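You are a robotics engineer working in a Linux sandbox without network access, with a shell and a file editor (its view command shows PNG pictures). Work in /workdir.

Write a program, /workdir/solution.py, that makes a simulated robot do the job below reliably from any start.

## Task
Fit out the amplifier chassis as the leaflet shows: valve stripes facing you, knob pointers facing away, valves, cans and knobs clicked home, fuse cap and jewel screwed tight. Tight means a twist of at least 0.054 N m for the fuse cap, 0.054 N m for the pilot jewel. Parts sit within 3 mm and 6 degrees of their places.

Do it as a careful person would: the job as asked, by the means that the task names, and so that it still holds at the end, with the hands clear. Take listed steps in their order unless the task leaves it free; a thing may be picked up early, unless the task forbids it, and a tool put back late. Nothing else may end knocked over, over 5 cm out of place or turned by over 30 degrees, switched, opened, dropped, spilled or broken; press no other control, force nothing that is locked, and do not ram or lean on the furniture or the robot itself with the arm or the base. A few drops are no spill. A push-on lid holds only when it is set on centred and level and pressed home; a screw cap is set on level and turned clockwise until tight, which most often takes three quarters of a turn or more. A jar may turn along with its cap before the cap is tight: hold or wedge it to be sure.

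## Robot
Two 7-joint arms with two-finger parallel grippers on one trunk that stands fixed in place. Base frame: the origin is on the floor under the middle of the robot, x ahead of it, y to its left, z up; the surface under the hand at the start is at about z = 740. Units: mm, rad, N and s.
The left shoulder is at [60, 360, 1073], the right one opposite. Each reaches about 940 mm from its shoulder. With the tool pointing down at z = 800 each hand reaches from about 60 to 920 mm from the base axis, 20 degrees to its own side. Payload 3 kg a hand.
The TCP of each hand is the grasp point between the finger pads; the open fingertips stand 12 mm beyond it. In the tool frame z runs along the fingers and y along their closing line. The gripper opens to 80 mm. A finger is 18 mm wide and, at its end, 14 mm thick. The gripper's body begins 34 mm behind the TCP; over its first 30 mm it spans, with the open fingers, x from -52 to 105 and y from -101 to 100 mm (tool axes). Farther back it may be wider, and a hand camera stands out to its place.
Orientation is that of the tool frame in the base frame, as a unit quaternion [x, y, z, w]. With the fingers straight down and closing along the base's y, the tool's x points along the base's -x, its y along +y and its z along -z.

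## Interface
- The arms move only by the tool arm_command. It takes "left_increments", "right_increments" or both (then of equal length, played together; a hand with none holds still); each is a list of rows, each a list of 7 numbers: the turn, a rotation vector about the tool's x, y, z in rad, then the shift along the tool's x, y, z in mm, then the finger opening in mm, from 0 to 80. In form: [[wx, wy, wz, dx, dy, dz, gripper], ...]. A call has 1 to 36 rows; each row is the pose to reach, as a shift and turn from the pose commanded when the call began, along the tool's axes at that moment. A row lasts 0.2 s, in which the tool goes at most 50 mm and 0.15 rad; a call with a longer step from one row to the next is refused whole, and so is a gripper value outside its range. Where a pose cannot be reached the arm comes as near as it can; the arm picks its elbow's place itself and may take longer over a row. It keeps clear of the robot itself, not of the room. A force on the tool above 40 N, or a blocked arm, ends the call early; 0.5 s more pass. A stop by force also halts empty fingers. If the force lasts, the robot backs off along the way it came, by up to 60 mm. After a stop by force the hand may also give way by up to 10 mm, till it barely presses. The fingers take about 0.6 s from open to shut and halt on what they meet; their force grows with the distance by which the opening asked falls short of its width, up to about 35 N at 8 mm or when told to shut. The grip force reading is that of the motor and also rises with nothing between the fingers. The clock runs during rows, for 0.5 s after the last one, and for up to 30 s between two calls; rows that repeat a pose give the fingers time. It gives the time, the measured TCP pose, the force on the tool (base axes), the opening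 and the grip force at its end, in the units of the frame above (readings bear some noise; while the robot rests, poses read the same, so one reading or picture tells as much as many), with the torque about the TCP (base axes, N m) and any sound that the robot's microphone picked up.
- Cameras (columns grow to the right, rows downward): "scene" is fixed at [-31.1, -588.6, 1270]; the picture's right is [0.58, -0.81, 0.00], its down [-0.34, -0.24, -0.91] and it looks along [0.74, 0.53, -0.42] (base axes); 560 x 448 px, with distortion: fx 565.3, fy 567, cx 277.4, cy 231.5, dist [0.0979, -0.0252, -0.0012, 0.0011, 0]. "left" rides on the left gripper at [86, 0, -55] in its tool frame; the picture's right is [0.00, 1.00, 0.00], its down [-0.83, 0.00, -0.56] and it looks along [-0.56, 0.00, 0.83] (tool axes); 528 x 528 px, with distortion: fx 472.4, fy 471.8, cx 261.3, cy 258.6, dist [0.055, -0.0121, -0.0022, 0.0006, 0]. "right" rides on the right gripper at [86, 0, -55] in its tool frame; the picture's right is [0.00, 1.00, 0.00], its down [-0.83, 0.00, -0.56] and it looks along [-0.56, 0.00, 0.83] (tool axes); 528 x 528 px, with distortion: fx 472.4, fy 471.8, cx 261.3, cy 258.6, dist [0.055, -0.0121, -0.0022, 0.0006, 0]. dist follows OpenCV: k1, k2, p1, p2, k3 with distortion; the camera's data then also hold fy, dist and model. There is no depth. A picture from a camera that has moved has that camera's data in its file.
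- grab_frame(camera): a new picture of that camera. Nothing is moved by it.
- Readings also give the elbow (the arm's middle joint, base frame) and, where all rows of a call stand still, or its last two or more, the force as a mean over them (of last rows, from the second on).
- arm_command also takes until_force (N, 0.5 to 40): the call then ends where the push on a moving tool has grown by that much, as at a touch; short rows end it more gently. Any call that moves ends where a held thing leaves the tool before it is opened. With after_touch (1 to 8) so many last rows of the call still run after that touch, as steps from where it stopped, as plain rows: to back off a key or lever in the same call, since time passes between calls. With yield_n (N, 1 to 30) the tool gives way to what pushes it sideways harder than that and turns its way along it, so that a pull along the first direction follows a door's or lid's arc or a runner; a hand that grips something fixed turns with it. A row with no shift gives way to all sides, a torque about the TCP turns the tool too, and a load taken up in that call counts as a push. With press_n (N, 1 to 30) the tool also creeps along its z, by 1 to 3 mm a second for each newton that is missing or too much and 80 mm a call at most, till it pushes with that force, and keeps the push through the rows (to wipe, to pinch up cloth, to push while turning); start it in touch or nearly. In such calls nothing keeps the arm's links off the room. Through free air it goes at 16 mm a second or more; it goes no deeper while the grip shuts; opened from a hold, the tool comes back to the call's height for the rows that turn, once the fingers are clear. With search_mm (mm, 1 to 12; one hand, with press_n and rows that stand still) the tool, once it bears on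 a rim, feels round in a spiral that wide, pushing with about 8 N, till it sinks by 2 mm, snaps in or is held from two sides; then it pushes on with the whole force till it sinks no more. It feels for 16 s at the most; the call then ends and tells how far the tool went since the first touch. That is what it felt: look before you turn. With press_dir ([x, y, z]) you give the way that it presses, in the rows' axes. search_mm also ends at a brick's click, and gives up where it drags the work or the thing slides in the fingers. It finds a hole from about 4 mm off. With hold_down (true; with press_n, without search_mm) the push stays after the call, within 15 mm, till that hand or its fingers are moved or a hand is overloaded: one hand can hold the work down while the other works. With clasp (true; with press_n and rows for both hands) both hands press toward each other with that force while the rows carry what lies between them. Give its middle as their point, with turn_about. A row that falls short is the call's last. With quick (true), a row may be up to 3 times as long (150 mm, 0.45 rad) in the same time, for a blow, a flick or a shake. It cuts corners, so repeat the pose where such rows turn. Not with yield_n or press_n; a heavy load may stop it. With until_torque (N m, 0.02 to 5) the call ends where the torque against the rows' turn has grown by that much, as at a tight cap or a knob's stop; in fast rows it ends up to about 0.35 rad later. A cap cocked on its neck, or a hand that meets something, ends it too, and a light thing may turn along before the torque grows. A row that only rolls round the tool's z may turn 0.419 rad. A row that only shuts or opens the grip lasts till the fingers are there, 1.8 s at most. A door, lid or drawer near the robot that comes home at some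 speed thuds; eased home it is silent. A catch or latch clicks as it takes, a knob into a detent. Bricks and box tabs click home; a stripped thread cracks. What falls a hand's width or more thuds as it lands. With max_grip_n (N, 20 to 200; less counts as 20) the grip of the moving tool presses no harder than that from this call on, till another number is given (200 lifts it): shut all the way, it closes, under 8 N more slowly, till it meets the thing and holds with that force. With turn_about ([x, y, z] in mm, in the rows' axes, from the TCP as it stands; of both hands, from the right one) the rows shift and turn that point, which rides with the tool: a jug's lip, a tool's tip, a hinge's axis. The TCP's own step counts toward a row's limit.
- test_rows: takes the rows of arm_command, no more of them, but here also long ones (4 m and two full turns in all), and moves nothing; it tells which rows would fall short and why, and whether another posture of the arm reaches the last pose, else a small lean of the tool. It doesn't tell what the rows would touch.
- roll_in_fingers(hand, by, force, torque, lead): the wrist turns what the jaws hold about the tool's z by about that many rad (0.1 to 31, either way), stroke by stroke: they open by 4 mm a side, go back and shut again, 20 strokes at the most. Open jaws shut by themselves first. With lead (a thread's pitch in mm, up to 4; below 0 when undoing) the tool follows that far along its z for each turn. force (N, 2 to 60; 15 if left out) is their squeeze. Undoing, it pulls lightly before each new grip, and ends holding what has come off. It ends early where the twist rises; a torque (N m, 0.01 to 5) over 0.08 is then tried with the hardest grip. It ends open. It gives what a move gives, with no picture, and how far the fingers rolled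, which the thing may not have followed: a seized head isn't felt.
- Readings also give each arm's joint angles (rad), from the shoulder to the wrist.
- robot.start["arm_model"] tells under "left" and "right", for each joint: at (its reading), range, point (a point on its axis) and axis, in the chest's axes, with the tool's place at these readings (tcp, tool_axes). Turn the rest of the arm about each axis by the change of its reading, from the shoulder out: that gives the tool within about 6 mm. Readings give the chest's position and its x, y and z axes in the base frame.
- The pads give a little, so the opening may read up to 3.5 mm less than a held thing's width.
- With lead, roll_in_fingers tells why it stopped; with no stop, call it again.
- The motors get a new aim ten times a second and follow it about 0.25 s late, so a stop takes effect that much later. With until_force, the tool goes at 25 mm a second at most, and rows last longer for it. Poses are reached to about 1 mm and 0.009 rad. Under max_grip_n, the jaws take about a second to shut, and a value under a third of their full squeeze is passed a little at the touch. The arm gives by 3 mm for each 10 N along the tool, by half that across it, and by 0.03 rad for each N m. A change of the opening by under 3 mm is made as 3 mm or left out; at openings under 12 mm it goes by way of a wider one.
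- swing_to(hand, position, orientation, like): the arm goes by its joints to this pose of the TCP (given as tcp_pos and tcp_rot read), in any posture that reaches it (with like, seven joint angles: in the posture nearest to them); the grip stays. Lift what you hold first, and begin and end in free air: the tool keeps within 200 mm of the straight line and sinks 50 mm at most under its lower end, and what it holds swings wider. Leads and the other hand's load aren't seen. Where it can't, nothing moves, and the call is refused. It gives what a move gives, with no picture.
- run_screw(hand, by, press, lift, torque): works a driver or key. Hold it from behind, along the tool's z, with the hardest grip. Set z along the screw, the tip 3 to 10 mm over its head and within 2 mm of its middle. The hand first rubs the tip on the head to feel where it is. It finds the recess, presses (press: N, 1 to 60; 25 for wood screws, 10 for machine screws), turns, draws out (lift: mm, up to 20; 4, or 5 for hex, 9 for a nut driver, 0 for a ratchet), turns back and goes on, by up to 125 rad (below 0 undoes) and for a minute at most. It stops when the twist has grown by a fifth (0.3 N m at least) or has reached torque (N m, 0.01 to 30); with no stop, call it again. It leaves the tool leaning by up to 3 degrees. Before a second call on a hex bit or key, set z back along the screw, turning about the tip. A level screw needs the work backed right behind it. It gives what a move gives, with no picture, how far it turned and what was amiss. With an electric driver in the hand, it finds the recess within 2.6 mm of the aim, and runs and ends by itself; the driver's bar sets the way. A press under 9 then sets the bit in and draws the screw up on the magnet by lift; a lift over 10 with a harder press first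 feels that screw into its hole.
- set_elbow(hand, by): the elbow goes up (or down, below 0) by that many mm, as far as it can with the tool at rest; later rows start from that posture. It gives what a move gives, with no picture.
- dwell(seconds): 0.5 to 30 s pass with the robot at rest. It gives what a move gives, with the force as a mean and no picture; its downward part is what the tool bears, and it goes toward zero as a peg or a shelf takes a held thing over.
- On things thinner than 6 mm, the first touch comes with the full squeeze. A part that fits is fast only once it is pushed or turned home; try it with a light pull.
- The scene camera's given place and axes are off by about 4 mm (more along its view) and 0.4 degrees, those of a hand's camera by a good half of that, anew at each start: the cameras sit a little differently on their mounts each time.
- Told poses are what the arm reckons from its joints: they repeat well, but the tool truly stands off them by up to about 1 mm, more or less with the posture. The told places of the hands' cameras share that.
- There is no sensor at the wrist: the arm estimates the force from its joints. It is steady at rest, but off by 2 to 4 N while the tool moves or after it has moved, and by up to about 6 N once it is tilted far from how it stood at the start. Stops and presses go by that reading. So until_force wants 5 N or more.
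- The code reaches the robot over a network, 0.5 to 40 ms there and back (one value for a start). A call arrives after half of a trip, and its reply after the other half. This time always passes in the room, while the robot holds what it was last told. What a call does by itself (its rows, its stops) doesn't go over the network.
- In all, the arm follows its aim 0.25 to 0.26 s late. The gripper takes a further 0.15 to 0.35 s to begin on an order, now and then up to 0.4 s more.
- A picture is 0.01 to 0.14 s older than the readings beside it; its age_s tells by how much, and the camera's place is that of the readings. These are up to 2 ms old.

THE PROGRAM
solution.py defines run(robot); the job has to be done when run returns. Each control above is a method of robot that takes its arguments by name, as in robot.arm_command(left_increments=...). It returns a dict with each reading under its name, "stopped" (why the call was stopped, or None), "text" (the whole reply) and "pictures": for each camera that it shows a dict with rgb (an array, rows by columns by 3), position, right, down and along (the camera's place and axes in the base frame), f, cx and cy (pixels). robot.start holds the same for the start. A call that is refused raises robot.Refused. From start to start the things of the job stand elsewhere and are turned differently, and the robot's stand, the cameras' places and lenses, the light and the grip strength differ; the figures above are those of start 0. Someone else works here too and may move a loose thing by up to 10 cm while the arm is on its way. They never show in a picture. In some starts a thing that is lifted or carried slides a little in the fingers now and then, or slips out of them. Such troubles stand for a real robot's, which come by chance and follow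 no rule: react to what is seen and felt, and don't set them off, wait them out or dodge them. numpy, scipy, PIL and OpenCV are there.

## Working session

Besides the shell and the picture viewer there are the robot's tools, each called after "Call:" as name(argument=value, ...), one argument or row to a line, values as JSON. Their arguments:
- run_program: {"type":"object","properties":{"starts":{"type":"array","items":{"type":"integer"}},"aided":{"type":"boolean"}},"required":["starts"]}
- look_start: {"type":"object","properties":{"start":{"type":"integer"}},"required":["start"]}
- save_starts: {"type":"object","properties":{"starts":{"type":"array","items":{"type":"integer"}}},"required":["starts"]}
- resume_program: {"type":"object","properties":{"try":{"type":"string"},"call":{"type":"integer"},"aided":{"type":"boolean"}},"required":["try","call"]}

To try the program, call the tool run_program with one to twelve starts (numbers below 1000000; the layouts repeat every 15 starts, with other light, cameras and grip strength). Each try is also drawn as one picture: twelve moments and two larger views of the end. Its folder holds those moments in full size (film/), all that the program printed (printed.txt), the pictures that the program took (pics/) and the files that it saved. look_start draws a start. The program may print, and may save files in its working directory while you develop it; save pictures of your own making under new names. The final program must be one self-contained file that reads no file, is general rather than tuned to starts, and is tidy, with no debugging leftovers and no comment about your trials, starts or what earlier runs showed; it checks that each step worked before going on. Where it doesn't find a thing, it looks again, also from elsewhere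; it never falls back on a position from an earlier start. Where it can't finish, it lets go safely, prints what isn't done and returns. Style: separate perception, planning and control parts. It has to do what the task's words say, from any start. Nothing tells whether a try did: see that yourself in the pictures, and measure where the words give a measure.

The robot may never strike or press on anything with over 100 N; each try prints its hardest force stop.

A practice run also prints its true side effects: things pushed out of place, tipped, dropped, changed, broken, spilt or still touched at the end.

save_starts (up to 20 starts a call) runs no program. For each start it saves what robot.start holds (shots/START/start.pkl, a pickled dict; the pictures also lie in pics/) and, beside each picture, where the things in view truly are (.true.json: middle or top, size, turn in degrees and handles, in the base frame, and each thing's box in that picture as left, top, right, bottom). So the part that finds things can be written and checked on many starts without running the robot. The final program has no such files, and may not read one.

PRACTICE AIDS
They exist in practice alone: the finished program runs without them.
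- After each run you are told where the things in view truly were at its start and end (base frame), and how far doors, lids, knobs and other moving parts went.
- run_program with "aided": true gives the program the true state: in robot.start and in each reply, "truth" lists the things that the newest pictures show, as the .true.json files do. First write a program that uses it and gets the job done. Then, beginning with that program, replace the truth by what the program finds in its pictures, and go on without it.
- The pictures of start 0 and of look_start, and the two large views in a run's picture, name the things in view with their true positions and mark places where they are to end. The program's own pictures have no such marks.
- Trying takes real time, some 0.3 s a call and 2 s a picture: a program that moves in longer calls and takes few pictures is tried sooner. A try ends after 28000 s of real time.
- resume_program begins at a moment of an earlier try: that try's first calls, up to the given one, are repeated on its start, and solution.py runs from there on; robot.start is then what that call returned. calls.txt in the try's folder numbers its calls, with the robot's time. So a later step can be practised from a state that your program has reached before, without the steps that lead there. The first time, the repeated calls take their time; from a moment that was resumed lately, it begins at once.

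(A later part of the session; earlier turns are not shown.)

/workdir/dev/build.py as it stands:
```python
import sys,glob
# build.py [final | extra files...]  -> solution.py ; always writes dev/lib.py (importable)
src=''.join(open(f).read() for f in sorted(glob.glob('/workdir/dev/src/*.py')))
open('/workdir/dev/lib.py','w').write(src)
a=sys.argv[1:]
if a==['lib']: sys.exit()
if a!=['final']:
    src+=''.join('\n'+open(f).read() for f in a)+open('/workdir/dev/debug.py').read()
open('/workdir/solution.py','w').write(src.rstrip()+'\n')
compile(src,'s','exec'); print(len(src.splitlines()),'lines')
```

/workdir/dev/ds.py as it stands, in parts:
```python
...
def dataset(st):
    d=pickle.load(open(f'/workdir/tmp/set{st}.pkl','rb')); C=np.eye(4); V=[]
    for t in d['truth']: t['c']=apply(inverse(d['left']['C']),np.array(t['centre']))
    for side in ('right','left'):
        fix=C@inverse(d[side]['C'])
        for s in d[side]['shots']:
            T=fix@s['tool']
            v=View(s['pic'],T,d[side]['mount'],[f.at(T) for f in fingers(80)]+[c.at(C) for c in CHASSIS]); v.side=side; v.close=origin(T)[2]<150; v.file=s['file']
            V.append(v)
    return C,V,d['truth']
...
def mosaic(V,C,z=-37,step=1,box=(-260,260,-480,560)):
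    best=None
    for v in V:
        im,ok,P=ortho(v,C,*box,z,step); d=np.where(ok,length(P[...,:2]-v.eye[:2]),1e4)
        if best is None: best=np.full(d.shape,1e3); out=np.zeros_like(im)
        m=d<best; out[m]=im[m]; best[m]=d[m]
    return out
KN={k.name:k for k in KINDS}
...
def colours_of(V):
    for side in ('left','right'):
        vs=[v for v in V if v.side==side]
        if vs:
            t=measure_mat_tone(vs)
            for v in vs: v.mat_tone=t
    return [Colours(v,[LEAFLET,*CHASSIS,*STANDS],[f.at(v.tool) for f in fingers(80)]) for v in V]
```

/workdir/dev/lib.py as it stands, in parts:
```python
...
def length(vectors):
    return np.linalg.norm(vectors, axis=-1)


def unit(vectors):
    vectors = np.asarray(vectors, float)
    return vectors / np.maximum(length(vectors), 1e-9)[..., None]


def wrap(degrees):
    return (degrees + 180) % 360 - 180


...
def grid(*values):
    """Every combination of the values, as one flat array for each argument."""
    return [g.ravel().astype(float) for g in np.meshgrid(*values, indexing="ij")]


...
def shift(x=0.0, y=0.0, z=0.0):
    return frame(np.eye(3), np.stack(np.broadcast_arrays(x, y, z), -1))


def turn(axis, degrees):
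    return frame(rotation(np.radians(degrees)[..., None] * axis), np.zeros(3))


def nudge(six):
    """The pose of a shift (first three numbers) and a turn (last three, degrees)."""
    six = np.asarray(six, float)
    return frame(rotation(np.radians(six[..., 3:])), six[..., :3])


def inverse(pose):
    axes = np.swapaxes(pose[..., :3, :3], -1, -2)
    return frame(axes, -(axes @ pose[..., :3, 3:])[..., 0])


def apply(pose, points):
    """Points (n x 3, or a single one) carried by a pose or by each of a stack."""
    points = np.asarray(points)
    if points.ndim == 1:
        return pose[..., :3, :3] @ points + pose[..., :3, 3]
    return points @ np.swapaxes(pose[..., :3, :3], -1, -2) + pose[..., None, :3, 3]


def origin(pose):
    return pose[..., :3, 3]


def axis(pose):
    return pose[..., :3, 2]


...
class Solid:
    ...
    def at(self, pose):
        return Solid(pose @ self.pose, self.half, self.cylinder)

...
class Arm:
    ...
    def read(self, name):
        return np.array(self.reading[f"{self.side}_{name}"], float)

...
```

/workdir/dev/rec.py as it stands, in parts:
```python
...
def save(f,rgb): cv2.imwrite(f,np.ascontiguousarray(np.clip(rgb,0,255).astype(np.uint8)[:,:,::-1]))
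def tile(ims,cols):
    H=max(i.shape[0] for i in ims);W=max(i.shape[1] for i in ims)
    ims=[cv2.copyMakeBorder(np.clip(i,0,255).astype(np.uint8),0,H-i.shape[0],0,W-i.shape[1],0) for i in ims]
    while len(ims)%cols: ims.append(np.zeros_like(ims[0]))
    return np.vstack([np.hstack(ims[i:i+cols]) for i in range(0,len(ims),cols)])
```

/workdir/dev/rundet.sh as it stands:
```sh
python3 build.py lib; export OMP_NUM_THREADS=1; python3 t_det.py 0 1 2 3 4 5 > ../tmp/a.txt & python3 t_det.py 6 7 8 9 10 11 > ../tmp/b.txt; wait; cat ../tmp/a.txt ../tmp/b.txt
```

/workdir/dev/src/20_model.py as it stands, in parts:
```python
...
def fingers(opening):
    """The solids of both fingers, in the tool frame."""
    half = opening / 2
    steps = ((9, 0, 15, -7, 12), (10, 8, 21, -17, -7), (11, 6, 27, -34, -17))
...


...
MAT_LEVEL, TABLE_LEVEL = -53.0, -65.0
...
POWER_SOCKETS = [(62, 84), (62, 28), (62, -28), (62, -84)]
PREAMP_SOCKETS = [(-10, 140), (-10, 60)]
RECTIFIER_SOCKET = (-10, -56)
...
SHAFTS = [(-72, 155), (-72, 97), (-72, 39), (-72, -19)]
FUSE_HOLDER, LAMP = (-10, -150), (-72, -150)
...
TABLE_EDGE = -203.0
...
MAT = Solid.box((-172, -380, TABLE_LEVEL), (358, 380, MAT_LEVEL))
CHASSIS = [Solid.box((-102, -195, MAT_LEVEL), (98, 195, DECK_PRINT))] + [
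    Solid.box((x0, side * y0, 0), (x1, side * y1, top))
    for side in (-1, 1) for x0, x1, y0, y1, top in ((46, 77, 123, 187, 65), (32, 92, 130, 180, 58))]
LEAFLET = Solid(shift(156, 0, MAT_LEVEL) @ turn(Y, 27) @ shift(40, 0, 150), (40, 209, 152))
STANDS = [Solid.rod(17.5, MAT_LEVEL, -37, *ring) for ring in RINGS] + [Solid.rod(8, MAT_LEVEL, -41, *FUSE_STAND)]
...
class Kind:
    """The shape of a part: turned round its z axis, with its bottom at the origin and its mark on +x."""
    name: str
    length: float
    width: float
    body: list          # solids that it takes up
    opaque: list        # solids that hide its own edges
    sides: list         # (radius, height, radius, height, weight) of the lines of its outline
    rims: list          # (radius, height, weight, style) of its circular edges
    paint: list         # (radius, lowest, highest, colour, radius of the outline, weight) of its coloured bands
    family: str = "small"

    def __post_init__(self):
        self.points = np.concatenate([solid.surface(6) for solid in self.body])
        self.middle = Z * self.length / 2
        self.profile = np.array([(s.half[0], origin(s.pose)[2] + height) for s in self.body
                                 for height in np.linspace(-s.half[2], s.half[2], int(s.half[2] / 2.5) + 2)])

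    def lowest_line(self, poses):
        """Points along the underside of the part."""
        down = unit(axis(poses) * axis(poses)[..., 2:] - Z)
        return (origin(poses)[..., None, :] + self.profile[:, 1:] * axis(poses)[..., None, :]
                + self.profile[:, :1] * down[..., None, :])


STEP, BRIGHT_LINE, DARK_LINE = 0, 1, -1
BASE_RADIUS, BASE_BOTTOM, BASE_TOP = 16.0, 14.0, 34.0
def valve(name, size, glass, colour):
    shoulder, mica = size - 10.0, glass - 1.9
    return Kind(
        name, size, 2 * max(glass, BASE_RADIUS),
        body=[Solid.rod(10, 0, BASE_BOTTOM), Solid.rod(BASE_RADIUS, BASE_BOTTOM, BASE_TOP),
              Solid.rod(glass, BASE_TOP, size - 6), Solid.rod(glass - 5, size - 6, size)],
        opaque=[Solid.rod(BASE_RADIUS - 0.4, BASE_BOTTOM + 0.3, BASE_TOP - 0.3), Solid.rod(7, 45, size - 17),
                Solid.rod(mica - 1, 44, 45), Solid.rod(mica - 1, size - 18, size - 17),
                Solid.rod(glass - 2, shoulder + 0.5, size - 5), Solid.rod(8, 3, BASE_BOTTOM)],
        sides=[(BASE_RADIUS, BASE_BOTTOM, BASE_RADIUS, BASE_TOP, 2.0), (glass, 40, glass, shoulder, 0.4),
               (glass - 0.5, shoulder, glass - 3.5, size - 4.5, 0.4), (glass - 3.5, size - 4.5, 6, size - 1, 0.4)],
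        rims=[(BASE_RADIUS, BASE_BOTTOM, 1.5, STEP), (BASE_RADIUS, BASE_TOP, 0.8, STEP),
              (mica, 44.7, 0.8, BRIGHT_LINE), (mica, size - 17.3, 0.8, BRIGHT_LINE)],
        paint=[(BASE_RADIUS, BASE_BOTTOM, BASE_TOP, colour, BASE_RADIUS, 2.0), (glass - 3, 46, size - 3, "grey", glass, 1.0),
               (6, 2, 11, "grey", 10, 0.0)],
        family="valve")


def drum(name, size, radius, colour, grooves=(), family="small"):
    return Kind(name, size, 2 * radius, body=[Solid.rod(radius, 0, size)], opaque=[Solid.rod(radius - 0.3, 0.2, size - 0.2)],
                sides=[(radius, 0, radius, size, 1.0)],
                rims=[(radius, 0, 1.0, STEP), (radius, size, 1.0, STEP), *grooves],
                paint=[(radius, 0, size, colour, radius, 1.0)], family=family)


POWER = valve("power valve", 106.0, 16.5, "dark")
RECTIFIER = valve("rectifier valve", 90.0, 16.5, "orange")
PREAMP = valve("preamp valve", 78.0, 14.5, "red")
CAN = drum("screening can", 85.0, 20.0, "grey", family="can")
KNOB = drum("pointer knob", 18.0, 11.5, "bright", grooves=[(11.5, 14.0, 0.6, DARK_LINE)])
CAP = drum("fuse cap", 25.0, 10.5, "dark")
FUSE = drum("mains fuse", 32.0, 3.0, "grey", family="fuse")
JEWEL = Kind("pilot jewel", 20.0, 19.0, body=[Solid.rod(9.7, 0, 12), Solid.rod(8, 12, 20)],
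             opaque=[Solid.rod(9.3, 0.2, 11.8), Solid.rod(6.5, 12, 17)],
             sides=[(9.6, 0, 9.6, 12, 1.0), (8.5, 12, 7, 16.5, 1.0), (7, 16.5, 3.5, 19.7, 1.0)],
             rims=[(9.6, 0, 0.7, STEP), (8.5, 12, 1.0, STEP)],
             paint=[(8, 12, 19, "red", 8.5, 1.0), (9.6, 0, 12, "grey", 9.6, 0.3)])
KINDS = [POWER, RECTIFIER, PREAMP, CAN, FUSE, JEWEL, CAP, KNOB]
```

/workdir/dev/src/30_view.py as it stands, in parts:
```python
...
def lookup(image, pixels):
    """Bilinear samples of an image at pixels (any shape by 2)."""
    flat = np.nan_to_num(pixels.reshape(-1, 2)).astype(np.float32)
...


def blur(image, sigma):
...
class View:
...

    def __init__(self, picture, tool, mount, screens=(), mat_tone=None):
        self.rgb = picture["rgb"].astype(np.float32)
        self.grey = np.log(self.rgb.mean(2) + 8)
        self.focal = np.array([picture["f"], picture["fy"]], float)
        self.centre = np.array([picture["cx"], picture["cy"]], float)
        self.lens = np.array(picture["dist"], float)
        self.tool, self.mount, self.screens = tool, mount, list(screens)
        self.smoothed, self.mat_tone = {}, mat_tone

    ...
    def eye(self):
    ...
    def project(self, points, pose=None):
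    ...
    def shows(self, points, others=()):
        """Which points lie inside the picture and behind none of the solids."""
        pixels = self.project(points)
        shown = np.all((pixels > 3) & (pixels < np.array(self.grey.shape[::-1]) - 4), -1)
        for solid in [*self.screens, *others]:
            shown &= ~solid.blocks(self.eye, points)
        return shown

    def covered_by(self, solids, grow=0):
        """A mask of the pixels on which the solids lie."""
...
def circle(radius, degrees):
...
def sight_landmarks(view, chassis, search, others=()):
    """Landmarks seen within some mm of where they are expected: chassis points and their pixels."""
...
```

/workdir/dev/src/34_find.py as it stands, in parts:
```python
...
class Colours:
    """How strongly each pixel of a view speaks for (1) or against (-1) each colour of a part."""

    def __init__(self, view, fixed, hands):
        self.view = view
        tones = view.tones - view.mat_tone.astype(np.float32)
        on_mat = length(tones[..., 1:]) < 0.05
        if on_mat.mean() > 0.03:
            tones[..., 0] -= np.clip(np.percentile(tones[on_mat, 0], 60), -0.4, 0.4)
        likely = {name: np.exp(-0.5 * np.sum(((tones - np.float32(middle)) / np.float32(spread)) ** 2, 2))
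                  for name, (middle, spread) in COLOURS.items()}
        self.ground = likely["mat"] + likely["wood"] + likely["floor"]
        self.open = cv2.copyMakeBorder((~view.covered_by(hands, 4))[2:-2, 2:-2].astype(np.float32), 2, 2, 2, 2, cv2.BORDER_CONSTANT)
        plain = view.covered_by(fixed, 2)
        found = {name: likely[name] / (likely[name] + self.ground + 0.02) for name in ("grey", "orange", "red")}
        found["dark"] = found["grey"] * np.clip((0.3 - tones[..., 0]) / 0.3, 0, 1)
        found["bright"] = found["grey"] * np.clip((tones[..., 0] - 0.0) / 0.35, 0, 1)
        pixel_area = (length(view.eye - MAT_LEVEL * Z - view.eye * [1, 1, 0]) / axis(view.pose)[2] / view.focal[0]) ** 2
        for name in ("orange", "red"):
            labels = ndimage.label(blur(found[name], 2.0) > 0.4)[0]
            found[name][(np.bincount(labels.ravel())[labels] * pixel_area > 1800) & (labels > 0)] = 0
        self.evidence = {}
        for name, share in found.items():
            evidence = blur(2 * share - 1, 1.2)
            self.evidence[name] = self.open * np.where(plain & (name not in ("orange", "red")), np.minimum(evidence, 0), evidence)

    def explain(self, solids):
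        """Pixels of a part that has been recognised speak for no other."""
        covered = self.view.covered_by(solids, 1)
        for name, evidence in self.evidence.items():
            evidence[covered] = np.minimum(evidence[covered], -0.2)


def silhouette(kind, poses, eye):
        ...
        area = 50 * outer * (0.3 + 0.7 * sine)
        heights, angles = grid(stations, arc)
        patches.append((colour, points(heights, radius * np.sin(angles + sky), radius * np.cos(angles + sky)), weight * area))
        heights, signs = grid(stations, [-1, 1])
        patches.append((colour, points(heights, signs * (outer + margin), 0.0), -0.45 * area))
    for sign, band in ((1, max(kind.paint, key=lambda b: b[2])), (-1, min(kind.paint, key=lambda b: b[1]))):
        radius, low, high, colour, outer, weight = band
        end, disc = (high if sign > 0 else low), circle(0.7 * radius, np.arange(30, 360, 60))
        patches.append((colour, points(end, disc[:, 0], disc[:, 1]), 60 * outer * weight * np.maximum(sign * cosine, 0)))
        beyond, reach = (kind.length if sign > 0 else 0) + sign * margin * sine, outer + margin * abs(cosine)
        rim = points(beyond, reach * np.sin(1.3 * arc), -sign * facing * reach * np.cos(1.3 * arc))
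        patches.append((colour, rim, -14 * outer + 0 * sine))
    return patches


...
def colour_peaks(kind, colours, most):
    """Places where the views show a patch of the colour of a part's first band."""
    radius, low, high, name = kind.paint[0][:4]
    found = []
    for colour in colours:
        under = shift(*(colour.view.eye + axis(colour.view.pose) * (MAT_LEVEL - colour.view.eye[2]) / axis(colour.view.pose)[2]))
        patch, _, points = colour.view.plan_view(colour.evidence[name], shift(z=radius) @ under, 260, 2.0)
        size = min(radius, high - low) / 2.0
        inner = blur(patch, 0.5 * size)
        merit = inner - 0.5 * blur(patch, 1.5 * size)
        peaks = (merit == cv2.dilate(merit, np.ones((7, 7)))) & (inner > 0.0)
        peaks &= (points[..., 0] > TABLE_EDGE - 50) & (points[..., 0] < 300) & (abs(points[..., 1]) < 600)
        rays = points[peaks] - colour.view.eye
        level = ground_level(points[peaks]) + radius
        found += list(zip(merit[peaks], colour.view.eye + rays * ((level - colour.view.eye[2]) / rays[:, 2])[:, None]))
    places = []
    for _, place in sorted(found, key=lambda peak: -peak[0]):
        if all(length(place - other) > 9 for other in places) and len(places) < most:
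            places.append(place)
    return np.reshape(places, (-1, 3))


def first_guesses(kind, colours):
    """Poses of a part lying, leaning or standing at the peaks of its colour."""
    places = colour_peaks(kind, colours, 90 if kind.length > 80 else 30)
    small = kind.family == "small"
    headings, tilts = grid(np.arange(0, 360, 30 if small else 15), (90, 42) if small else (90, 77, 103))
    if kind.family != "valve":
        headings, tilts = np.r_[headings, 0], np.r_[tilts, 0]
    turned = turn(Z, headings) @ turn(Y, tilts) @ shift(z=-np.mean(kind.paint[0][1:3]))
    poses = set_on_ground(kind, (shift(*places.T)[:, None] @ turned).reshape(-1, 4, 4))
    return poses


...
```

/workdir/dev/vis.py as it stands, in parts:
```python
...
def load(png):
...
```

```bash
cd /workdir/dev; python3 - <<'E'
s=open('src/34_find.py').read()
s=s.replace("        peaks = (merit == cv2.dilate(merit, np.ones((7, 7)))) & (inner > 0.0)\n",
"        crest = sum(merit == cv2.dilate(merit, np.ones(window)) for window in ((1, 5), (5, 1)))\n        peaks = (crest >= (1 if high - low > 30 or name == \"dark\" else 2)) & (inner > 0.0)\n")
s=s.replace('''    places = []
    for _, place in sorted(found, key=lambda peak: -peak[0]):
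        if all(length(place - other) > 9 for other in places) and len(places) < most:
            places.append(place)
    return np.reshape(places, (-1, 3))
''','''    left, places = np.reshape([place for _, place in sorted(found, key=lambda peak: -peak[0])], (-1, 3)), []
    while len(left) and len(places) < most:
        places.append(left[0])
        left = left[length(left - left[0]) > 9]
    return np.reshape(places, (-1, 3))
''')
s=s.replace("90 if kind.length > 80 else 30)","120 if kind in (POWER, CAN) else 40)")
s=s.replace("60 * outer * weight * np.maximum(sign * cosine, 0)","(60 if sign > 0 and kind is not CAN else 20) * outer * weight * np.maximum(sign * cosine, 0)")
open('src/34_find.py','w').write(s)
E
bash rundet.sh
```

```text
0 1.0 16.8 power valve [ 45. 414. -49.] t91 e[0.3 0.  0.8] a2 c0.31 e0.35
   power valve [114. 255.   2.] t0 e[ 0.7 -0.8 -0.8] a0 c0.20 e0.33
   screening can [ 121. -395.  -36.] t78 e[ 1.6  1.4 -0.2] a21 c0.63 e0.36
   rivals rectifi[-14 267]0.38/0.33 fuse ca[ 11 417]0.38/0.25
1 0.9 8.1 pointer knob [  76. -351.  -45.] t0 e[-3.  -1.3  0.5] a9 c0.68 e0.36
   pointer knob [-143. -343.  -45.] t0 e[-3.3 -0.9  0.5] a9 c0.55 e0.40
   pointer knob [ 203. -348.  -45.] t0 e[-2.7 -2.3  0.5] a2 c0.61 e0.48
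   MISS mains fuse [  31. -245.  -38.] t0 ['0.09/0.26', '0.09/0.26']
   screening can [  90. -257.  -34.] t90 e[-3.3 -1.7  0.5] a6 c0.76 e0.32
   rivals rectifi[134 395]0.33/0.45 rectifi[134 396]0.32/0.42
2 0.8 8.7 rivals rectifi[-167  365]0.38/0.20 power v[ 79 277]0.32/0.19
3 1.3 11.7 power valve [114. 256.   2.] t0 e[ 0.5 -3.4 -1.1] a1 c0.26 e0.33
   EXTRA pilot jewel [ -40. -225.  -43.] c0.60 e0.30
   rivals rectifi[141 394]0.30/0.32 rectifi[141 398]0.28/0.30
4 0.8 12.0 power valve [-102.  500.  -49.] t90 e[ 1.1 -0.2  0.7] a5 c0.43 e0.29
   rivals fuse ca[-132  506]0.43/0.34 fuse ca[-68 497]0.52/0.22
5 0.9 8.5 screening can [ 200. -275.  -33.] t90 e[ 0.5 -1.3  5.2] a8 c0.73 e0.43
   rivals rectifi[-169  179]0.36/0.21 rectifi[-150  180]0.27/0.23
6 1.1 14.5 power valve [ 11. 429. -49.] t90 e[-1.1 -0.2  0.2] a3 c0.33 e0.29
   power valve [115. 254.   2.] t0 e[ 0.7 -1.  -1.4] a0 c0.23 e0.30
   screening can [ -59. -409.  -40.] t97 e[ 0.  -2.8 -5.4] a6 c0.62 e0.29
   pointer knob [-185.  -27.  -51.] t42 e[ 2.7 -4.  -5.4] a45 c0.33 e0.28
   pilot jewel [  89. -420.  -55.] t90 e[ 3.7 -2.7 -0.7] a152 c0.55 e0.27
   rivals fuse ca[-20 426]0.41/0.27 fuse ca[-23 427]0.48/0.29
7 0.9 10.7 pointer knob [ 132. -394.  -50.] t39 e[-0.5  3.3 -3. ] a50 c0.57 e0.26
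   rivals screeni[ 171 -281]0.54/0.24 power v[ 67 282]0.39/0.25
8 0.9 8.5 screening can [   0. -387.  -34.] t90 e[-0.4 -2.5  6.4] a7 c0.70 e0.27
   rivals power v[-23 327]0.35/0.24 preamp [-124  443]0.41/0.17
9 0.7 8.0 pointer knob [-184. -317.  -51.] t40 e[-2.6 -0.1 -2.8] a51 c0.57 e0.37
   rivals power v[187 206]0.38/0.21 power v[-141  169]0.32/0.24
10 0.8 10.4 rivals rectifi[-176  485]0.42/0.32 rectifi[-176  479]0.49/0.23
11 0.8 10.7 pointer knob [ 149. -395.  -55.] t86 e[-0.7  0.2  1.3] a10 c0.74 e0.37
   rivals power v[148 225]0.36/0.32 rectifi[-123  208]0.18/0.36
```

```bash
cd /workdir; cat dev/exp2.py; ls runs runs/004*|head -70 | tr '\n' ' '; grep -h "press_n\|until_force" runs/00[2-7]*/calls.txt | cut -c1-170 | awk 'NR%9==1' | head -14
```

```text
class K:
    def __init__(s,L,w): s.length=L; s.width=w; s.body=[Solid.rod(16.5,14,L),Solid.rod(10,0,14)]; s.points=np.concatenate([b.surface(8) for b in s.body])
class P:
    def __init__(s,k): s.kind=k; s.grip=None
    def solids(s,pose): return [b.at(pose) for b in s.kind.body]
def run(robot):
    A={s:Arm(robot,s) for s in ('left','right')}; L,R=A['left'],A['right']; other={L:R,R:L}
    t=[t for t in robot.start['truth'] if t['name']=='amplifier chassis'][0]
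    C=shift(t['centre'][0]+2,t['centre'][1],805)@turn(Z,t['yaw']+90)
    for a in A.values(): a.reckon_from(C)
    W=FIXTURES+[Solid.box((-200,200,-53),(230,450,-20))]
    def rep(a,tag):
        print(tag,a.side,origin(a.pose),np.round(gap(a.aim,a.pose),2),'op',a.opening,'F',a.read('force'),'q',np.round(a.joints,2).tolist())
    def go(a,goal,q=None):
        ob=W+arm_solids(other[a])
        if q is None:
            q,c=postures(a,goal[None],ob); q=q[0]
        path=plan_travel(a,goal,q,ob)
        if path is None: print('NO PATH'); return False
        ok=a.follow(path); rep(a,'go %s dq %s'%(ok,np.round(a.joints-q,2).tolist())); return ok
    def truth(name):
        T=[t for t in _Rec.truth if t['name']==name]; t=max(T,key=lambda t:t['centre'][2]); print('  TRUTH',apply(inverse(C),np.array(t['centre'])),t['yaw'],t['tilt'])
        for a in A.values():
            if a.part: p=a.pose@a.part.grip; print('  MINE',apply(p,Z*a.part.kind.length/2),angle_between(axis(p),Z))
    def meet(h,visit,standoff,opening):
        g=other[h]
        for k,((hp,hq),(gp,gq)) in enumerate(plan_meetings(h,g,visit,standoff,opening,W)):
            if k>5: break
            if go(h,hp,hq) and go(g,gp,gq): return True
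        print('NO MEETING'); return False
    def hand_over(h,s,b,r):
        g=other[h]; G=grasp_poses(s,b,r); part=h.part
        print('HANDOVER',s,b,r,'clear',clearance(G[None],hand_points(45),hand_solids(inverse(part.grip),33)))
        g.set_jaws(45)
        if not meet(h,G,55,45): return False
        g.picture(); h.picture()
        ok=g.move(h.aim@part.grip@G,speed=10,until_force=10); rep(g,'approach %s'%ok)
        g.picture()
        if not ok: 
            g.move(g.aim@shift(z=-60)); return False
        g.set_jaws(0); rep(g,'shut'); rep(h,'other') 
        h.set_jaws(45); rep(h,'open'); 
        h.part=None; g.part=part; part.grip=inverse(G)
        h.move(h.aim@shift(z=-70)); rep(h,'back'); g.picture(); truth(name)
        h.move(shift(0,120 if h is L else -120,30)@h.aim)
        return True
    def look(h,s,az,d=170,el=0):
        g=other[h]; cam=shift(z=s)@turn(Z,az)@turn(Y,-el)@shift(x=d)@frame_along(-X,Y,np.zeros(3)); visit=cam@inverse(CAMERA)
        if meet(h,visit,0,80): g.picture(); truth(name); g.move(shift(0,100 if g is L else -100,30)@g.aim)
    park={'left':shift(380,560,1050)@turn(Y,180),'right':shift(380,-480,1050)@turn(Y,180)}
    go(R,inverse(C)@park['right'])
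    st=[t for t in robot.start['truth'] if 'valve' in t['name'] and t['tilt']==0]
    V=int(robot.start['pictures']['scene']['rgb'].astype(int).sum())%2
    t=st[V%len(st)]; name=t['name']; n=t['size'][2]; print(t)
    part=P(K(n,33)); pose=inverse(C)@shift(*t['centre'])@shift(z=-n/2)@turn(Z,t['yaw']+270)
    G=grasp_poses(n-24,0,0 if n>100 else 25)
    L.set_jaws(50); go(L,pose@G@shift(z=-70)); L.picture(); L.move(pose@G,speed=15); L.set_jaws(0); rep(L,'shut'); L.part=part; part.grip=inverse(G)
    L.move(shift(z=90)@L.aim); L.picture()
    look(L,n/2,90); look(L,n/2,20)
    if hand_over(L,24,90,100):
        look(R,n/2,-60)
        if hand_over(R,n-24,0,0):
            if hand_over(L,24,180,90):
                hand_over(R,n-24,0,0)
    h=L if L.part else R
    if h is L: go(R,inverse(C)@park['right'])
    else: go(L,inverse(C)@park['left'])
    if h is L and go(L,shift(62,84,40)@turn(Z,180)@inverse(part.grip)):
        L.picture(); truth(name)
        L.move(shift(z=-40)@L.aim,speed=5,until_force=8); rep(L,'touch'); L.set_jaws(45); L.move(shift(z=60)@L.aim)
runs: 002_start0 003_start0 003_start1 004_start0 004_start15 005_start0 005_start15 005_start30 005_start45 005_start60 005_start75 006_start12 006_start27 006_start42 006_start57 006_start72 006_start87 007_start0 007_start12 007_start30 007_start57 007_start60 007_start87 008_start0 008_start1 008_start10 008_start11 008_start2 008_start3 008_start4 008_start5 008_start6 008_start7 008_start8 008_start9 009_start0 009_start8  runs/004_start0: calls.txt film film.png log.txt pics pics.pkl printed.txt solution.py  runs/004_start15: calls.txt film film.png log.txt pics pics.pkl printed.txt solution.py 
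```

```bash
cd /workdir
for f in runs/003*/log.txt; do head -c 3500 $f; break; done
```

```text
head: cannot open 'runs/003*/log.txt' for reading: No such file or directory
```

```bash
cd /workdir; sed -n '/^def run/,$p' runs/005_start0/solution.py | grep -n "press\|until" | cut -c1-260; grep -v "^ *$" runs/004_start0/log.txt | cut -c1-200 | head -40; grep -h "touch\|press\|snap" runs/005_start0/log.txt runs/005_start15/log.txt | cut -c1-200 | head -24
```

```text
move right real 1.0 sim 1.3 pos [ 449.9 -300.1 1099.6] err [-0.1 -0.1 -0.4] [ 0.11 -0.11  0.11] F [-0.7, 0.7, -1.3] T [0.16, -0.02, -0.15] op 80.2 0.0 None []
move left real 2.0 sim 2.1 pos [763.8 279.8 949.3] err [-0.2 -0.2 -0.7] [0.13 0.22 0.27] F [1.0, -1.7, -0.8] T [0.1, 0.19, 0.07] op 50.2 0.1 None []
move left real 1.1 sim 1.3 pos [764.  279.8 838.6] err [ 0.  -0.2  0.6] [ 0.23 -0.01  0.16] F [1.7, -0.6, 1.2] T [0.08, 0.33, 0.2] op 50.2 0.2 None []
move left real 1.5 sim 1.6 pos [763.7 279.8 837.9] err [-0.3 -0.2 -0.1] [0.23 0.1  0.16] F [1.7, -0.7, 1.0] T [0.09, 0.33, 0.23] op 32.3 35.4 None []
move left real 2.6 sim 1.3 pos [763.7 280.4 989.7] err [-0.3  0.4 -0.3] [0.24 0.22 0.16] F [1.6, -0.2, -0.5] T [-0.12, 0.33, -0.07] op 32.3 35.1 None []
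   TRUTH power valve ([764.0, 281.0, 959.0], -96.0, 0)
TRIAL 0 0 0 0
move left real 2.7 sim 1.5 pos [709.8 108.3 935.3] err [-0.2 -0.7  0.3] [ 0.34 -0.11 -0.34] F [1.4, 2.0, 0.8] T [-0.3, 0.17, -0.04] op 32.3 35.2 None []
move left real 1.3 sim 0.7 pos [709.5 109.  910.1] err [-0.5  0.   0.1] [-0.11 -0.11  0.23] F [-0.2, -1.4, 0.6] T [0.03, 0.01, 0.06] op 32.3 34.9 None []
   TRUTH power valve ([710.0, 109.0, 879.0], -90.0, 0)
move left real 5.1 sim 2.8 pos [711.2 108.6 894.6] err [ 1.2 -0.4 14.6] [-0.11 -0.23  0.11] F [3.3, -1.5, -0.4] T [-0.11, 0.15, 0.32] op 32.3 35.4 stopped in row 11 (left hand): the force on the tool 
   TRUTH power valve ([712.0, 109.0, 864.0], -90.0, 1)
move left real 6.9 sim 3.1 pos [711.7 108.9 888.6] err [ 0.5  0.3 -6. ] [-0.11 -0.46  0.11] F [-2.6, 3.7, 23.6] T [-0.16, 0.27, 0.41] op 32.3 35.0 None ['heard: snap']
   TRUTH power valve ([712.0, 109.0, 858.0], -90.0, 0)
move left real 3.3 sim 1.5 pos [711.6 108.9 888.6] err [-0.1  0.  -8. ] [ 0.   -0.11  0.  ] F [2.0, 1.7, 11.3] T [-0.24, 0.05, 0.41] op 32.3 35.0 None []
   TRUTH power valve ([712.0, 109.0, 858.0], -90.0, 0)
move left real 2.5 sim 1.7 pos [710.2 108.8 904. ] err [ -1.5  -0.1 -14.6] [ 0.11  0.46 -0.11] F [1.9, -0.1, -0.4] T [-0.01, 0.29, -0.13] op 32.3 35.0 None ['heard: pop']
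   TRUTH power valve ([711.0, 109.0, 873.0], -90.0, 1)
TRIAL 0 2 0 0
move left real 1.8 sim 0.7 pos [708.4 111.2 920.2] err [ -1.6   0.2 -14.8] [ 0.11  0.46 -0.34] F [0.3, 0.0, 0.0] T [0.02, 0.0, 0.08] op 32.3 35.2 None []
move left real 0.9 sim 0.7 pos [709.5 110.9 901.7] err [-0.5 -0.1 -8.3] [ 0.11  0.23 -0.34] F [1.9, 0.2, 11.8] T [0.13, 0.31, 0.23] op 32.3 35.2 None []
   TRUTH power valve ([709.0, 111.0, 872.0], -91.0, 0)
move left real 2.7 sim 1.3 pos [709.6 110.7 901.7] err [-0.4 -0.3 21.7] [ 0.11  0.46 -0.46] F [2.2, 0.0, 1.6] T [0.03, 0.27, 0.16] op 32.3 35.1 stopped in row 4 (left hand): the force on the tool chan
   TRUTH power valve ([709.0, 111.0, 872.0], -91.0, 1)
move left real 4.6 sim 3.1 pos [710.7 110.1 901.4] err [ 1.1 -0.6 -0.3] [-0.   -0.34  0.11] F [-0.3, 0.3, 26.0] T [0.23, 0.42, 0.16] op 32.3 35.4 None []
   TRUTH power valve ([710.0, 110.0, 872.0], -91.0, 1)
move left real 2.6 sim 1.6 pos [710.5 110.3 901.4] err [-0.2  0.2 -8. ] [-0.23 -0.23  0.  ] F [3.0, -1.1, 12.6] T [0.08, 0.09, 0.14] op 32.3 34.7 None []
   TRUTH power valve ([710.0, 110.0, 872.0], -91.0, 1)
move left real 2.8 sim 1.7 pos [709.1 110.5 916.7] err [ -1.6   0.4 -14.7] [0.   0.34 0.  ] F [2.1, -0.3, -0.4] T [-0.12, 0.18, -0.05] op 32.3 35.3 None []
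   TRUTH power valve ([709.0, 111.0, 887.0], -91.0, 1)
TRIAL 0 0 8 0
move left real 1.5 sim 0.9 pos [707.8 109.7 920.1] err [ -2.2   0.7 -14.9] [0.08 0.47 0.26] F [1.6, -0.5, -0.9] T [-0.06, 0.26, 0.0] op 32.3 35.2 None []
move left real 1.1 sim 0.7 pos [708.7 109.6 900.3] err [-1.3  0.6 -9.7] [-0.02  0.23  0.15] F [0.4, -0.1, 11.1] T [0.03, 0.24, 0.1] op 32.3 34.8 None []
   TRUTH power valve ([708.0, 110.0, 872.0], -82.0, 2)
move left real 1.7 sim 1.3 pos [708.8 109.2 900.3] err [-1.2  0.2 20.3] [0.09 0.35 0.15] F [1.2, 0.1, 2.4] T [-0.09, 0.26, 0.01] op 32.3 35.0 stopped in row 4 (left hand): the force on the tool change
   TRUTH power valve ([708.0, 110.0, 872.0], -82.0, 2)
move left real 5.4 sim 3.1 pos [710.2 109.  900.1] err [ 1.4 -0.2 -0.2] [ 0.12 -0.11 -0.  ] F [-1.1, 0.6, 25.4] T [0.14, 0.39, 0.02] op 32.3 34.5 None []
   TRUTH power valve ([709.0, 110.0, 872.0], -82.0, 2)
move left real 2.5 sim 1.3 pos [710.1 109.3 900.1] err [-0.1  0.3 -8. ] [-0.22 -0.13  0.  ] F [1.5, -1.9, 12.5] T [0.0, 0.1, 0.0] op 32.3 35.2 None []
   TRUTH power valve ([709.0, 110.0, 872.0], -82.0, 2)
move right real 6.6 sim 2.7 pos [578.1   5.9 822.9] err [  0.1   0.1 -10.4] [ 0.15 -0.21  0.1 ] F [-7.0, -2.0, 19.3] T [0.12, 0.16, -0.02] op 22.0 35.3 ['heard: snap', 'stops so far: 1, the hardest at
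move right real 5.8 sim 2.8 pos [578.2   6.1 823.7] err [ 0.2  0.  -6.3] [ 0.15 -0.46  0.15] F [-9.1, -1.7, 21.0] T [-0.05, 0.02, 0.26] op 21.8 32.9 ['heard: snap', 'stops so far: 1, the hardest at 40
```

```bash
cd /workdir/dev; python3 - <<'E'
s=open('src/20_model.py').read()
s=s.replace('''    family: str = "small"

''','''    crown: float        # the height at which it is held from above
    waists: tuple       # the heights at which it may be held from the side
    family: str = "small"

''')
s=s.replace('''        family="valve")''','''        crown=size - (19 if size > 80 else 15), waists=(24, *np.arange(44.0, size - 17, 7)), family="valve")''')
s=s.replace('''def drum(name, size, radius, colour, grooves=(), family="small"):''','''def drum(name, size, radius, colour, crown, waists, grooves=(), family="small"):''')
s=s.replace('''colour, radius, 1.0)], family=family)''','''colour, radius, 1.0)], crown=crown, waists=waists, family=family)''')
s=s.replace('''85.0, 20.0, "grey", family="can")''','''85.0, 20.0, "grey", 68.0, (14, 24, 34, 42.5, 51, 61, 71),
           grooves=[(20.0, 82.6, 0.8, DARK_LINE)], family="can")''')
s=s.replace('11.5, "bright", grooves','11.5, "bright", 13.0, (9, 12), grooves').replace('10.5, "dark")','10.5, "dark", 21.0, (12.5, 17))').replace('3.0, "grey", family','3.0, "grey", 30.0, (16, 26), family')
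s=s.replace('''(9.6, 0, 12, "grey", 9.6, 0.3)])''','''(9.6, 0, 12, "grey", 9.6, 0.3)], crown=12.0, waists=(7, 10))''')
s+='''
MARKED = (POWER, RECTIFIER, PREAMP, KNOB)


@dataclass(eq=False)
class Seat:
    """Where a part is to end, and how it gets home: pushed with some force, or screwed."""
    kind: Kind
    pose: np.ndarray
    entry: float        # how far above its end the part first meets the chassis
    push: float = 0.0

    def __str__(self):
        return f"{self.kind.name} at ({origin(self.pose)[0]:.0f}, {origin(self.pose)[1]:.0f})"


FACING_USER = turn(Z, 180)
THREAD_PITCH = 1.5
SEATS = ([Seat(POWER, shift(x, y) @ FACING_USER, 14, 25) for x, y in POWER_SOCKETS]
         + [Seat(RECTIFIER, shift(*RECTIFIER_SOCKET) @ FACING_USER, 14, 25)]
         + [Seat(PREAMP, shift(x, y) @ FACING_USER, 14, 25) for x, y in PREAMP_SOCKETS]
         + [Seat(CAN, shift(x, y), 78, 25) for x, y in PREAMP_SOCKETS]
         + [Seat(FUSE, shift(*FUSE_HOLDER, -1), 19, 8), Seat(JEWEL, shift(*LAMP, 3), 13), Seat(CAP, shift(*FUSE_HOLDER, 10.5), 21)]
         + [Seat(KNOB, shift(x, y, 1), 13, 22) for x, y in SHAFTS])
'''
open('src/20_model.py','w').write(s)

s=open('src/30_view.py').read()
s=s.replace('''    def __init__(self, picture, tool, mount, screens=(), mat_tone=None):''','''    def __init__(self, picture, tool, mount, hands=(), fixed=(), mat_tone=None):''')
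s=s.replace("self.tool, self.mount, self.screens = tool, mount, list(screens)","self.tool, self.mount, self.hands, self.fixed = tool, mount, list(hands), list(fixed)")
s=s.replace("[*self.screens, *others]","[*self.hands, *self.fixed, *others]")
s+='''

def locate_camera(view, others=()):
    """The small move that takes a hand from where it is reckoned to be to where it sees itself, or None."""
    points, pixels = sight_landmarks(view, np.eye(4), 4, others)
    if len(points) < 2:
        return None
    about = shift(*origin(view.tool))

    def correction(six):
        return about @ nudge(six) @ inverse(about)

    def misfit(six):
        errors = view.project(points, correction(six) @ view.pose) - pixels
        return np.r_[errors.ravel() / 0.2, six[:3] / 1.0, six[3:] / 0.2]

    fit = least_squares(misfit, np.zeros(6), loss="soft_l1")
    return correction(fit.x) if length(fit.x[:3]) < 4 else None
'''
open('src/30_view.py','w').write(s)

s=open('src/34_find.py').read()
s=s.replace("def __init__(self, view, fixed, hands):","def __init__(self, view):").replace("view.covered_by(hands, 4)","view.covered_by(view.hands, 4)")
s=s.replace("        plain = view.covered_by(fixed, 2)\n","        plain = view.covered_by([LEAFLET, *STANDS, *view.fixed], 2)\n        self.known = plain | (self.open == 0)\n")
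s=s.replace("        covered = self.view.covered_by(solids, 1)\n","        covered = self.view.covered_by(solids, 1)\n        self.known |= self.view.covered_by(solids, 4)\n")
s=s.replace("for name, evidence in self.evidence.items():\n            evidence[covered]","for evidence in self.evidence.values():\n            evidence[covered]")
open('src/34_find.py','w').write(s)

s=open('ds.py').read()
s=s.replace("[f.at(T) for f in fingers(80)]+[c.at(C) for c in CHASSIS])","[f.at(T) for f in fingers(80)],CHASSIS)")
s=s.replace("Colours(v,[LEAFLET,*CHASSIS,*STANDS],[f.at(v.tool) for f in fingers(80)])","Colours(v)")
open('ds.py','w').write(s)
E
cat > src/36_marks.py <<'E'


# =============================================================================
# Perception: stripes, pointers and what else lies on the table
# =============================================================================

AZIMUTHS = np.arange(0.0, 360.0, 2.0)


def peak_azimuth(profile, peak, half_width):
    """The middle of the bump that a profile over AZIMUTHS has round an index."""
    near = np.arange(-half_width, half_width + 1)
    bump = profile[(peak + near) % len(profile)]
    bump = np.maximum(bump - (bump.max() + max(bump[0], bump[-1])) / 2, 0) + 1e-9
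    return wrap(AZIMUTHS[peak] + 2.0 * (near @ bump) / bump.sum())


def find_stripe(pose, view):
    """The azimuth of a valve's stripe (or None), how squarely it is seen, and which azimuths were examined."""
    heights = np.linspace(BASE_BOTTOM + 4, BASE_TOP - 4, 5)
    points = apply(pose, (circle(BASE_RADIUS, AZIMUTHS) + heights[:, None, None] * Z).reshape(-1, 3)).reshape(5, -1, 3)
    sight = unit(apply(inverse(pose), view.eye) - circle(BASE_RADIUS, AZIMUTHS) - Z * heights[2])
    across = np.hypot(sight[:, 0], sight[:, 1])
    facing = np.sum(sight * circle(1, AZIMUTHS), 1) / across * (across > 0.25)
    shown = view.shows(points) & (facing > 0.15)
    blue = np.sum(lookup(view.rgb[..., 2], view.project(points)) * shown, 0) / np.maximum(shown.sum(0), 1)
    white = np.log(blue + 12)
    examined = ndimage.minimum_filter1d((shown.sum(0) >= 2).astype(int), 13, mode="wrap") * (facing > 0.35) > 0
    ridge = ndimage.minimum_filter1d(white, 5, mode="wrap") - np.maximum(np.roll(white, 6), np.roll(white, -6))
    peak = np.argmax(ridge * examined)
    LOG.append((ridge[peak] * examined[peak], AZIMUTHS[peak], facing[peak]))
    if not examined[peak] or ridge[peak] < 0.45:
        return None, 0.0, examined
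    return peak_azimuth(blue, peak, 7), facing[peak], examined


def find_pointer(pose, view):
    """The azimuth of a knob's pointer (or None), how squarely it is seen, and which azimuths were examined."""
    radii = np.linspace(3.5, 9.0, 8)
    points = apply(pose, (circle(1, AZIMUTHS) * radii[:, None, None] + Z * KNOB.length).reshape(-1, 3)).reshape(8, -1, 3)
    facing = axis(pose) @ unit(view.eye - points[0, 0])
    shown = view.shows(points) & (facing > 0.3)
    examined = shown.sum(0) >= 4
    if not examined.any():
        return None, 0.0, examined
    grey = lookup(view.grey, view.project(points))
    dark = np.sum((np.median(grey[shown]) - grey) * shown, 0) / np.maximum(shown.sum(0), 1) * examined
    peak = np.argmax(dark - np.maximum(np.roll(dark, 10), np.roll(dark, -10)))
    LOG.append((dark[peak], AZIMUTHS[peak], facing))
    if dark[peak] - max(dark[peak - 10], dark[(peak + 10) % len(dark)]) < 0.2:
        return None, 0.0, examined
    return peak_azimuth(dark, peak, 10), facing, examined
LOG=[]


class Footprint:
    """Things on the table that are no parts: their outline in plan, and one height for all of it."""

    STEP, CORNER, SHAPE = 2.0, np.array([TABLE_EDGE, -640.0]), (270, 640)

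    def __init__(self, mask, top):
        self.field = ((ndimage.distance_transform_edt(~mask) - ndimage.distance_transform_edt(mask)) * self.STEP).astype(np.float32)
        self.top, self.pose, self.half = top, shift(z=top), np.array([1e3, 1e3, 0])

    def distance(self, points):
        beside = lookup(self.field, ((points[..., :2] - self.CORNER) / self.STEP)[..., ::-1]) - self.STEP / 2
        above = points[..., 2] - self.top
        return np.hypot(np.maximum(beside, 0), np.maximum(above, 0)) + np.minimum(np.maximum(beside, above), 0)


def find_clutter(colours):
    """Footprints of whatever hides the table beside the mat; the wider a thing, the taller it is taken to be."""
    cells = np.stack(grid(*map(np.arange, Footprint.SHAPE), [0]), -1).reshape(*Footprint.SHAPE, 3)
    points = cells * Footprint.STEP + [*Footprint.CORNER, TABLE_LEVEL + 8]
    taken, seen = np.zeros(Footprint.SHAPE), np.full(Footprint.SHAPE, 1e-3)
    for colour in colours:
        pixels = colour.view.project(points)
        weight = lookup((~colour.known).astype(np.float32), pixels) * unit(colour.view.eye - points)[..., 2] ** 12
        taken += weight * lookup(blur(0.03 / (colour.ground + 0.03), 1.0), pixels)
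        seen += weight
    mask = (taken / seen > 0.5) & (MAT.distance(points) > 5) & (points[..., 0] > TABLE_EDGE + 20)
    mask = ndimage.binary_fill_holes(ndimage.binary_closing(mask))
    depth = ndimage.distance_transform_edt(mask) * Footprint.STEP
    layers = []
    for radius, height in ((2.5, 8), (5.5, 15), (12, 19), (24, 55)):
        core = depth > radius
        if core.any():
            layers.append(Footprint(ndimage.distance_transform_edt(~core) * Footprint.STEP <= radius, TABLE_LEVEL + height))
    return layers
E
cat > t_clut.py <<'E'
from ds import *
import sys
ims=[]
for st in range(12):
    C,V,T=dataset(st); V=[v for v in V if not v.close]; cols=colours_of(V)
    D=pickle.load(open(f'../tmp/det{st}.pkl','rb'))
    for n,p,*_ in D:
        for c in cols: c.explain([s.at(p) for s in KN[n].body])
    F=find_clutter(cols); pickle.dump(F,open(f'../tmp/clut{st}.pkl','wb'))
    if st not in (0,1,4,6): continue
    box=(-230,270,-620,620); im=mosaic(V,C,-55,1.4,box); xs=np.arange(box[1],box[0],-1.4); ys=np.arange(box[3],box[2],-1.4); P=np.stack(grid(xs,ys,[-64]),-1).reshape(len(xs),len(ys),3)
    for f,col in zip(F,[(255,255,255),(255,0,255),(0,255,255),(255,0,0)]): im[abs(f.distance(P))<0.8]=col
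    ims.append(im)
save('../tmp/m.png',tile(ims,2))
E
rm -f ../tmp/m.png; python3 build.py lib; python3 t_clut.py
```

```text
(no output)
```

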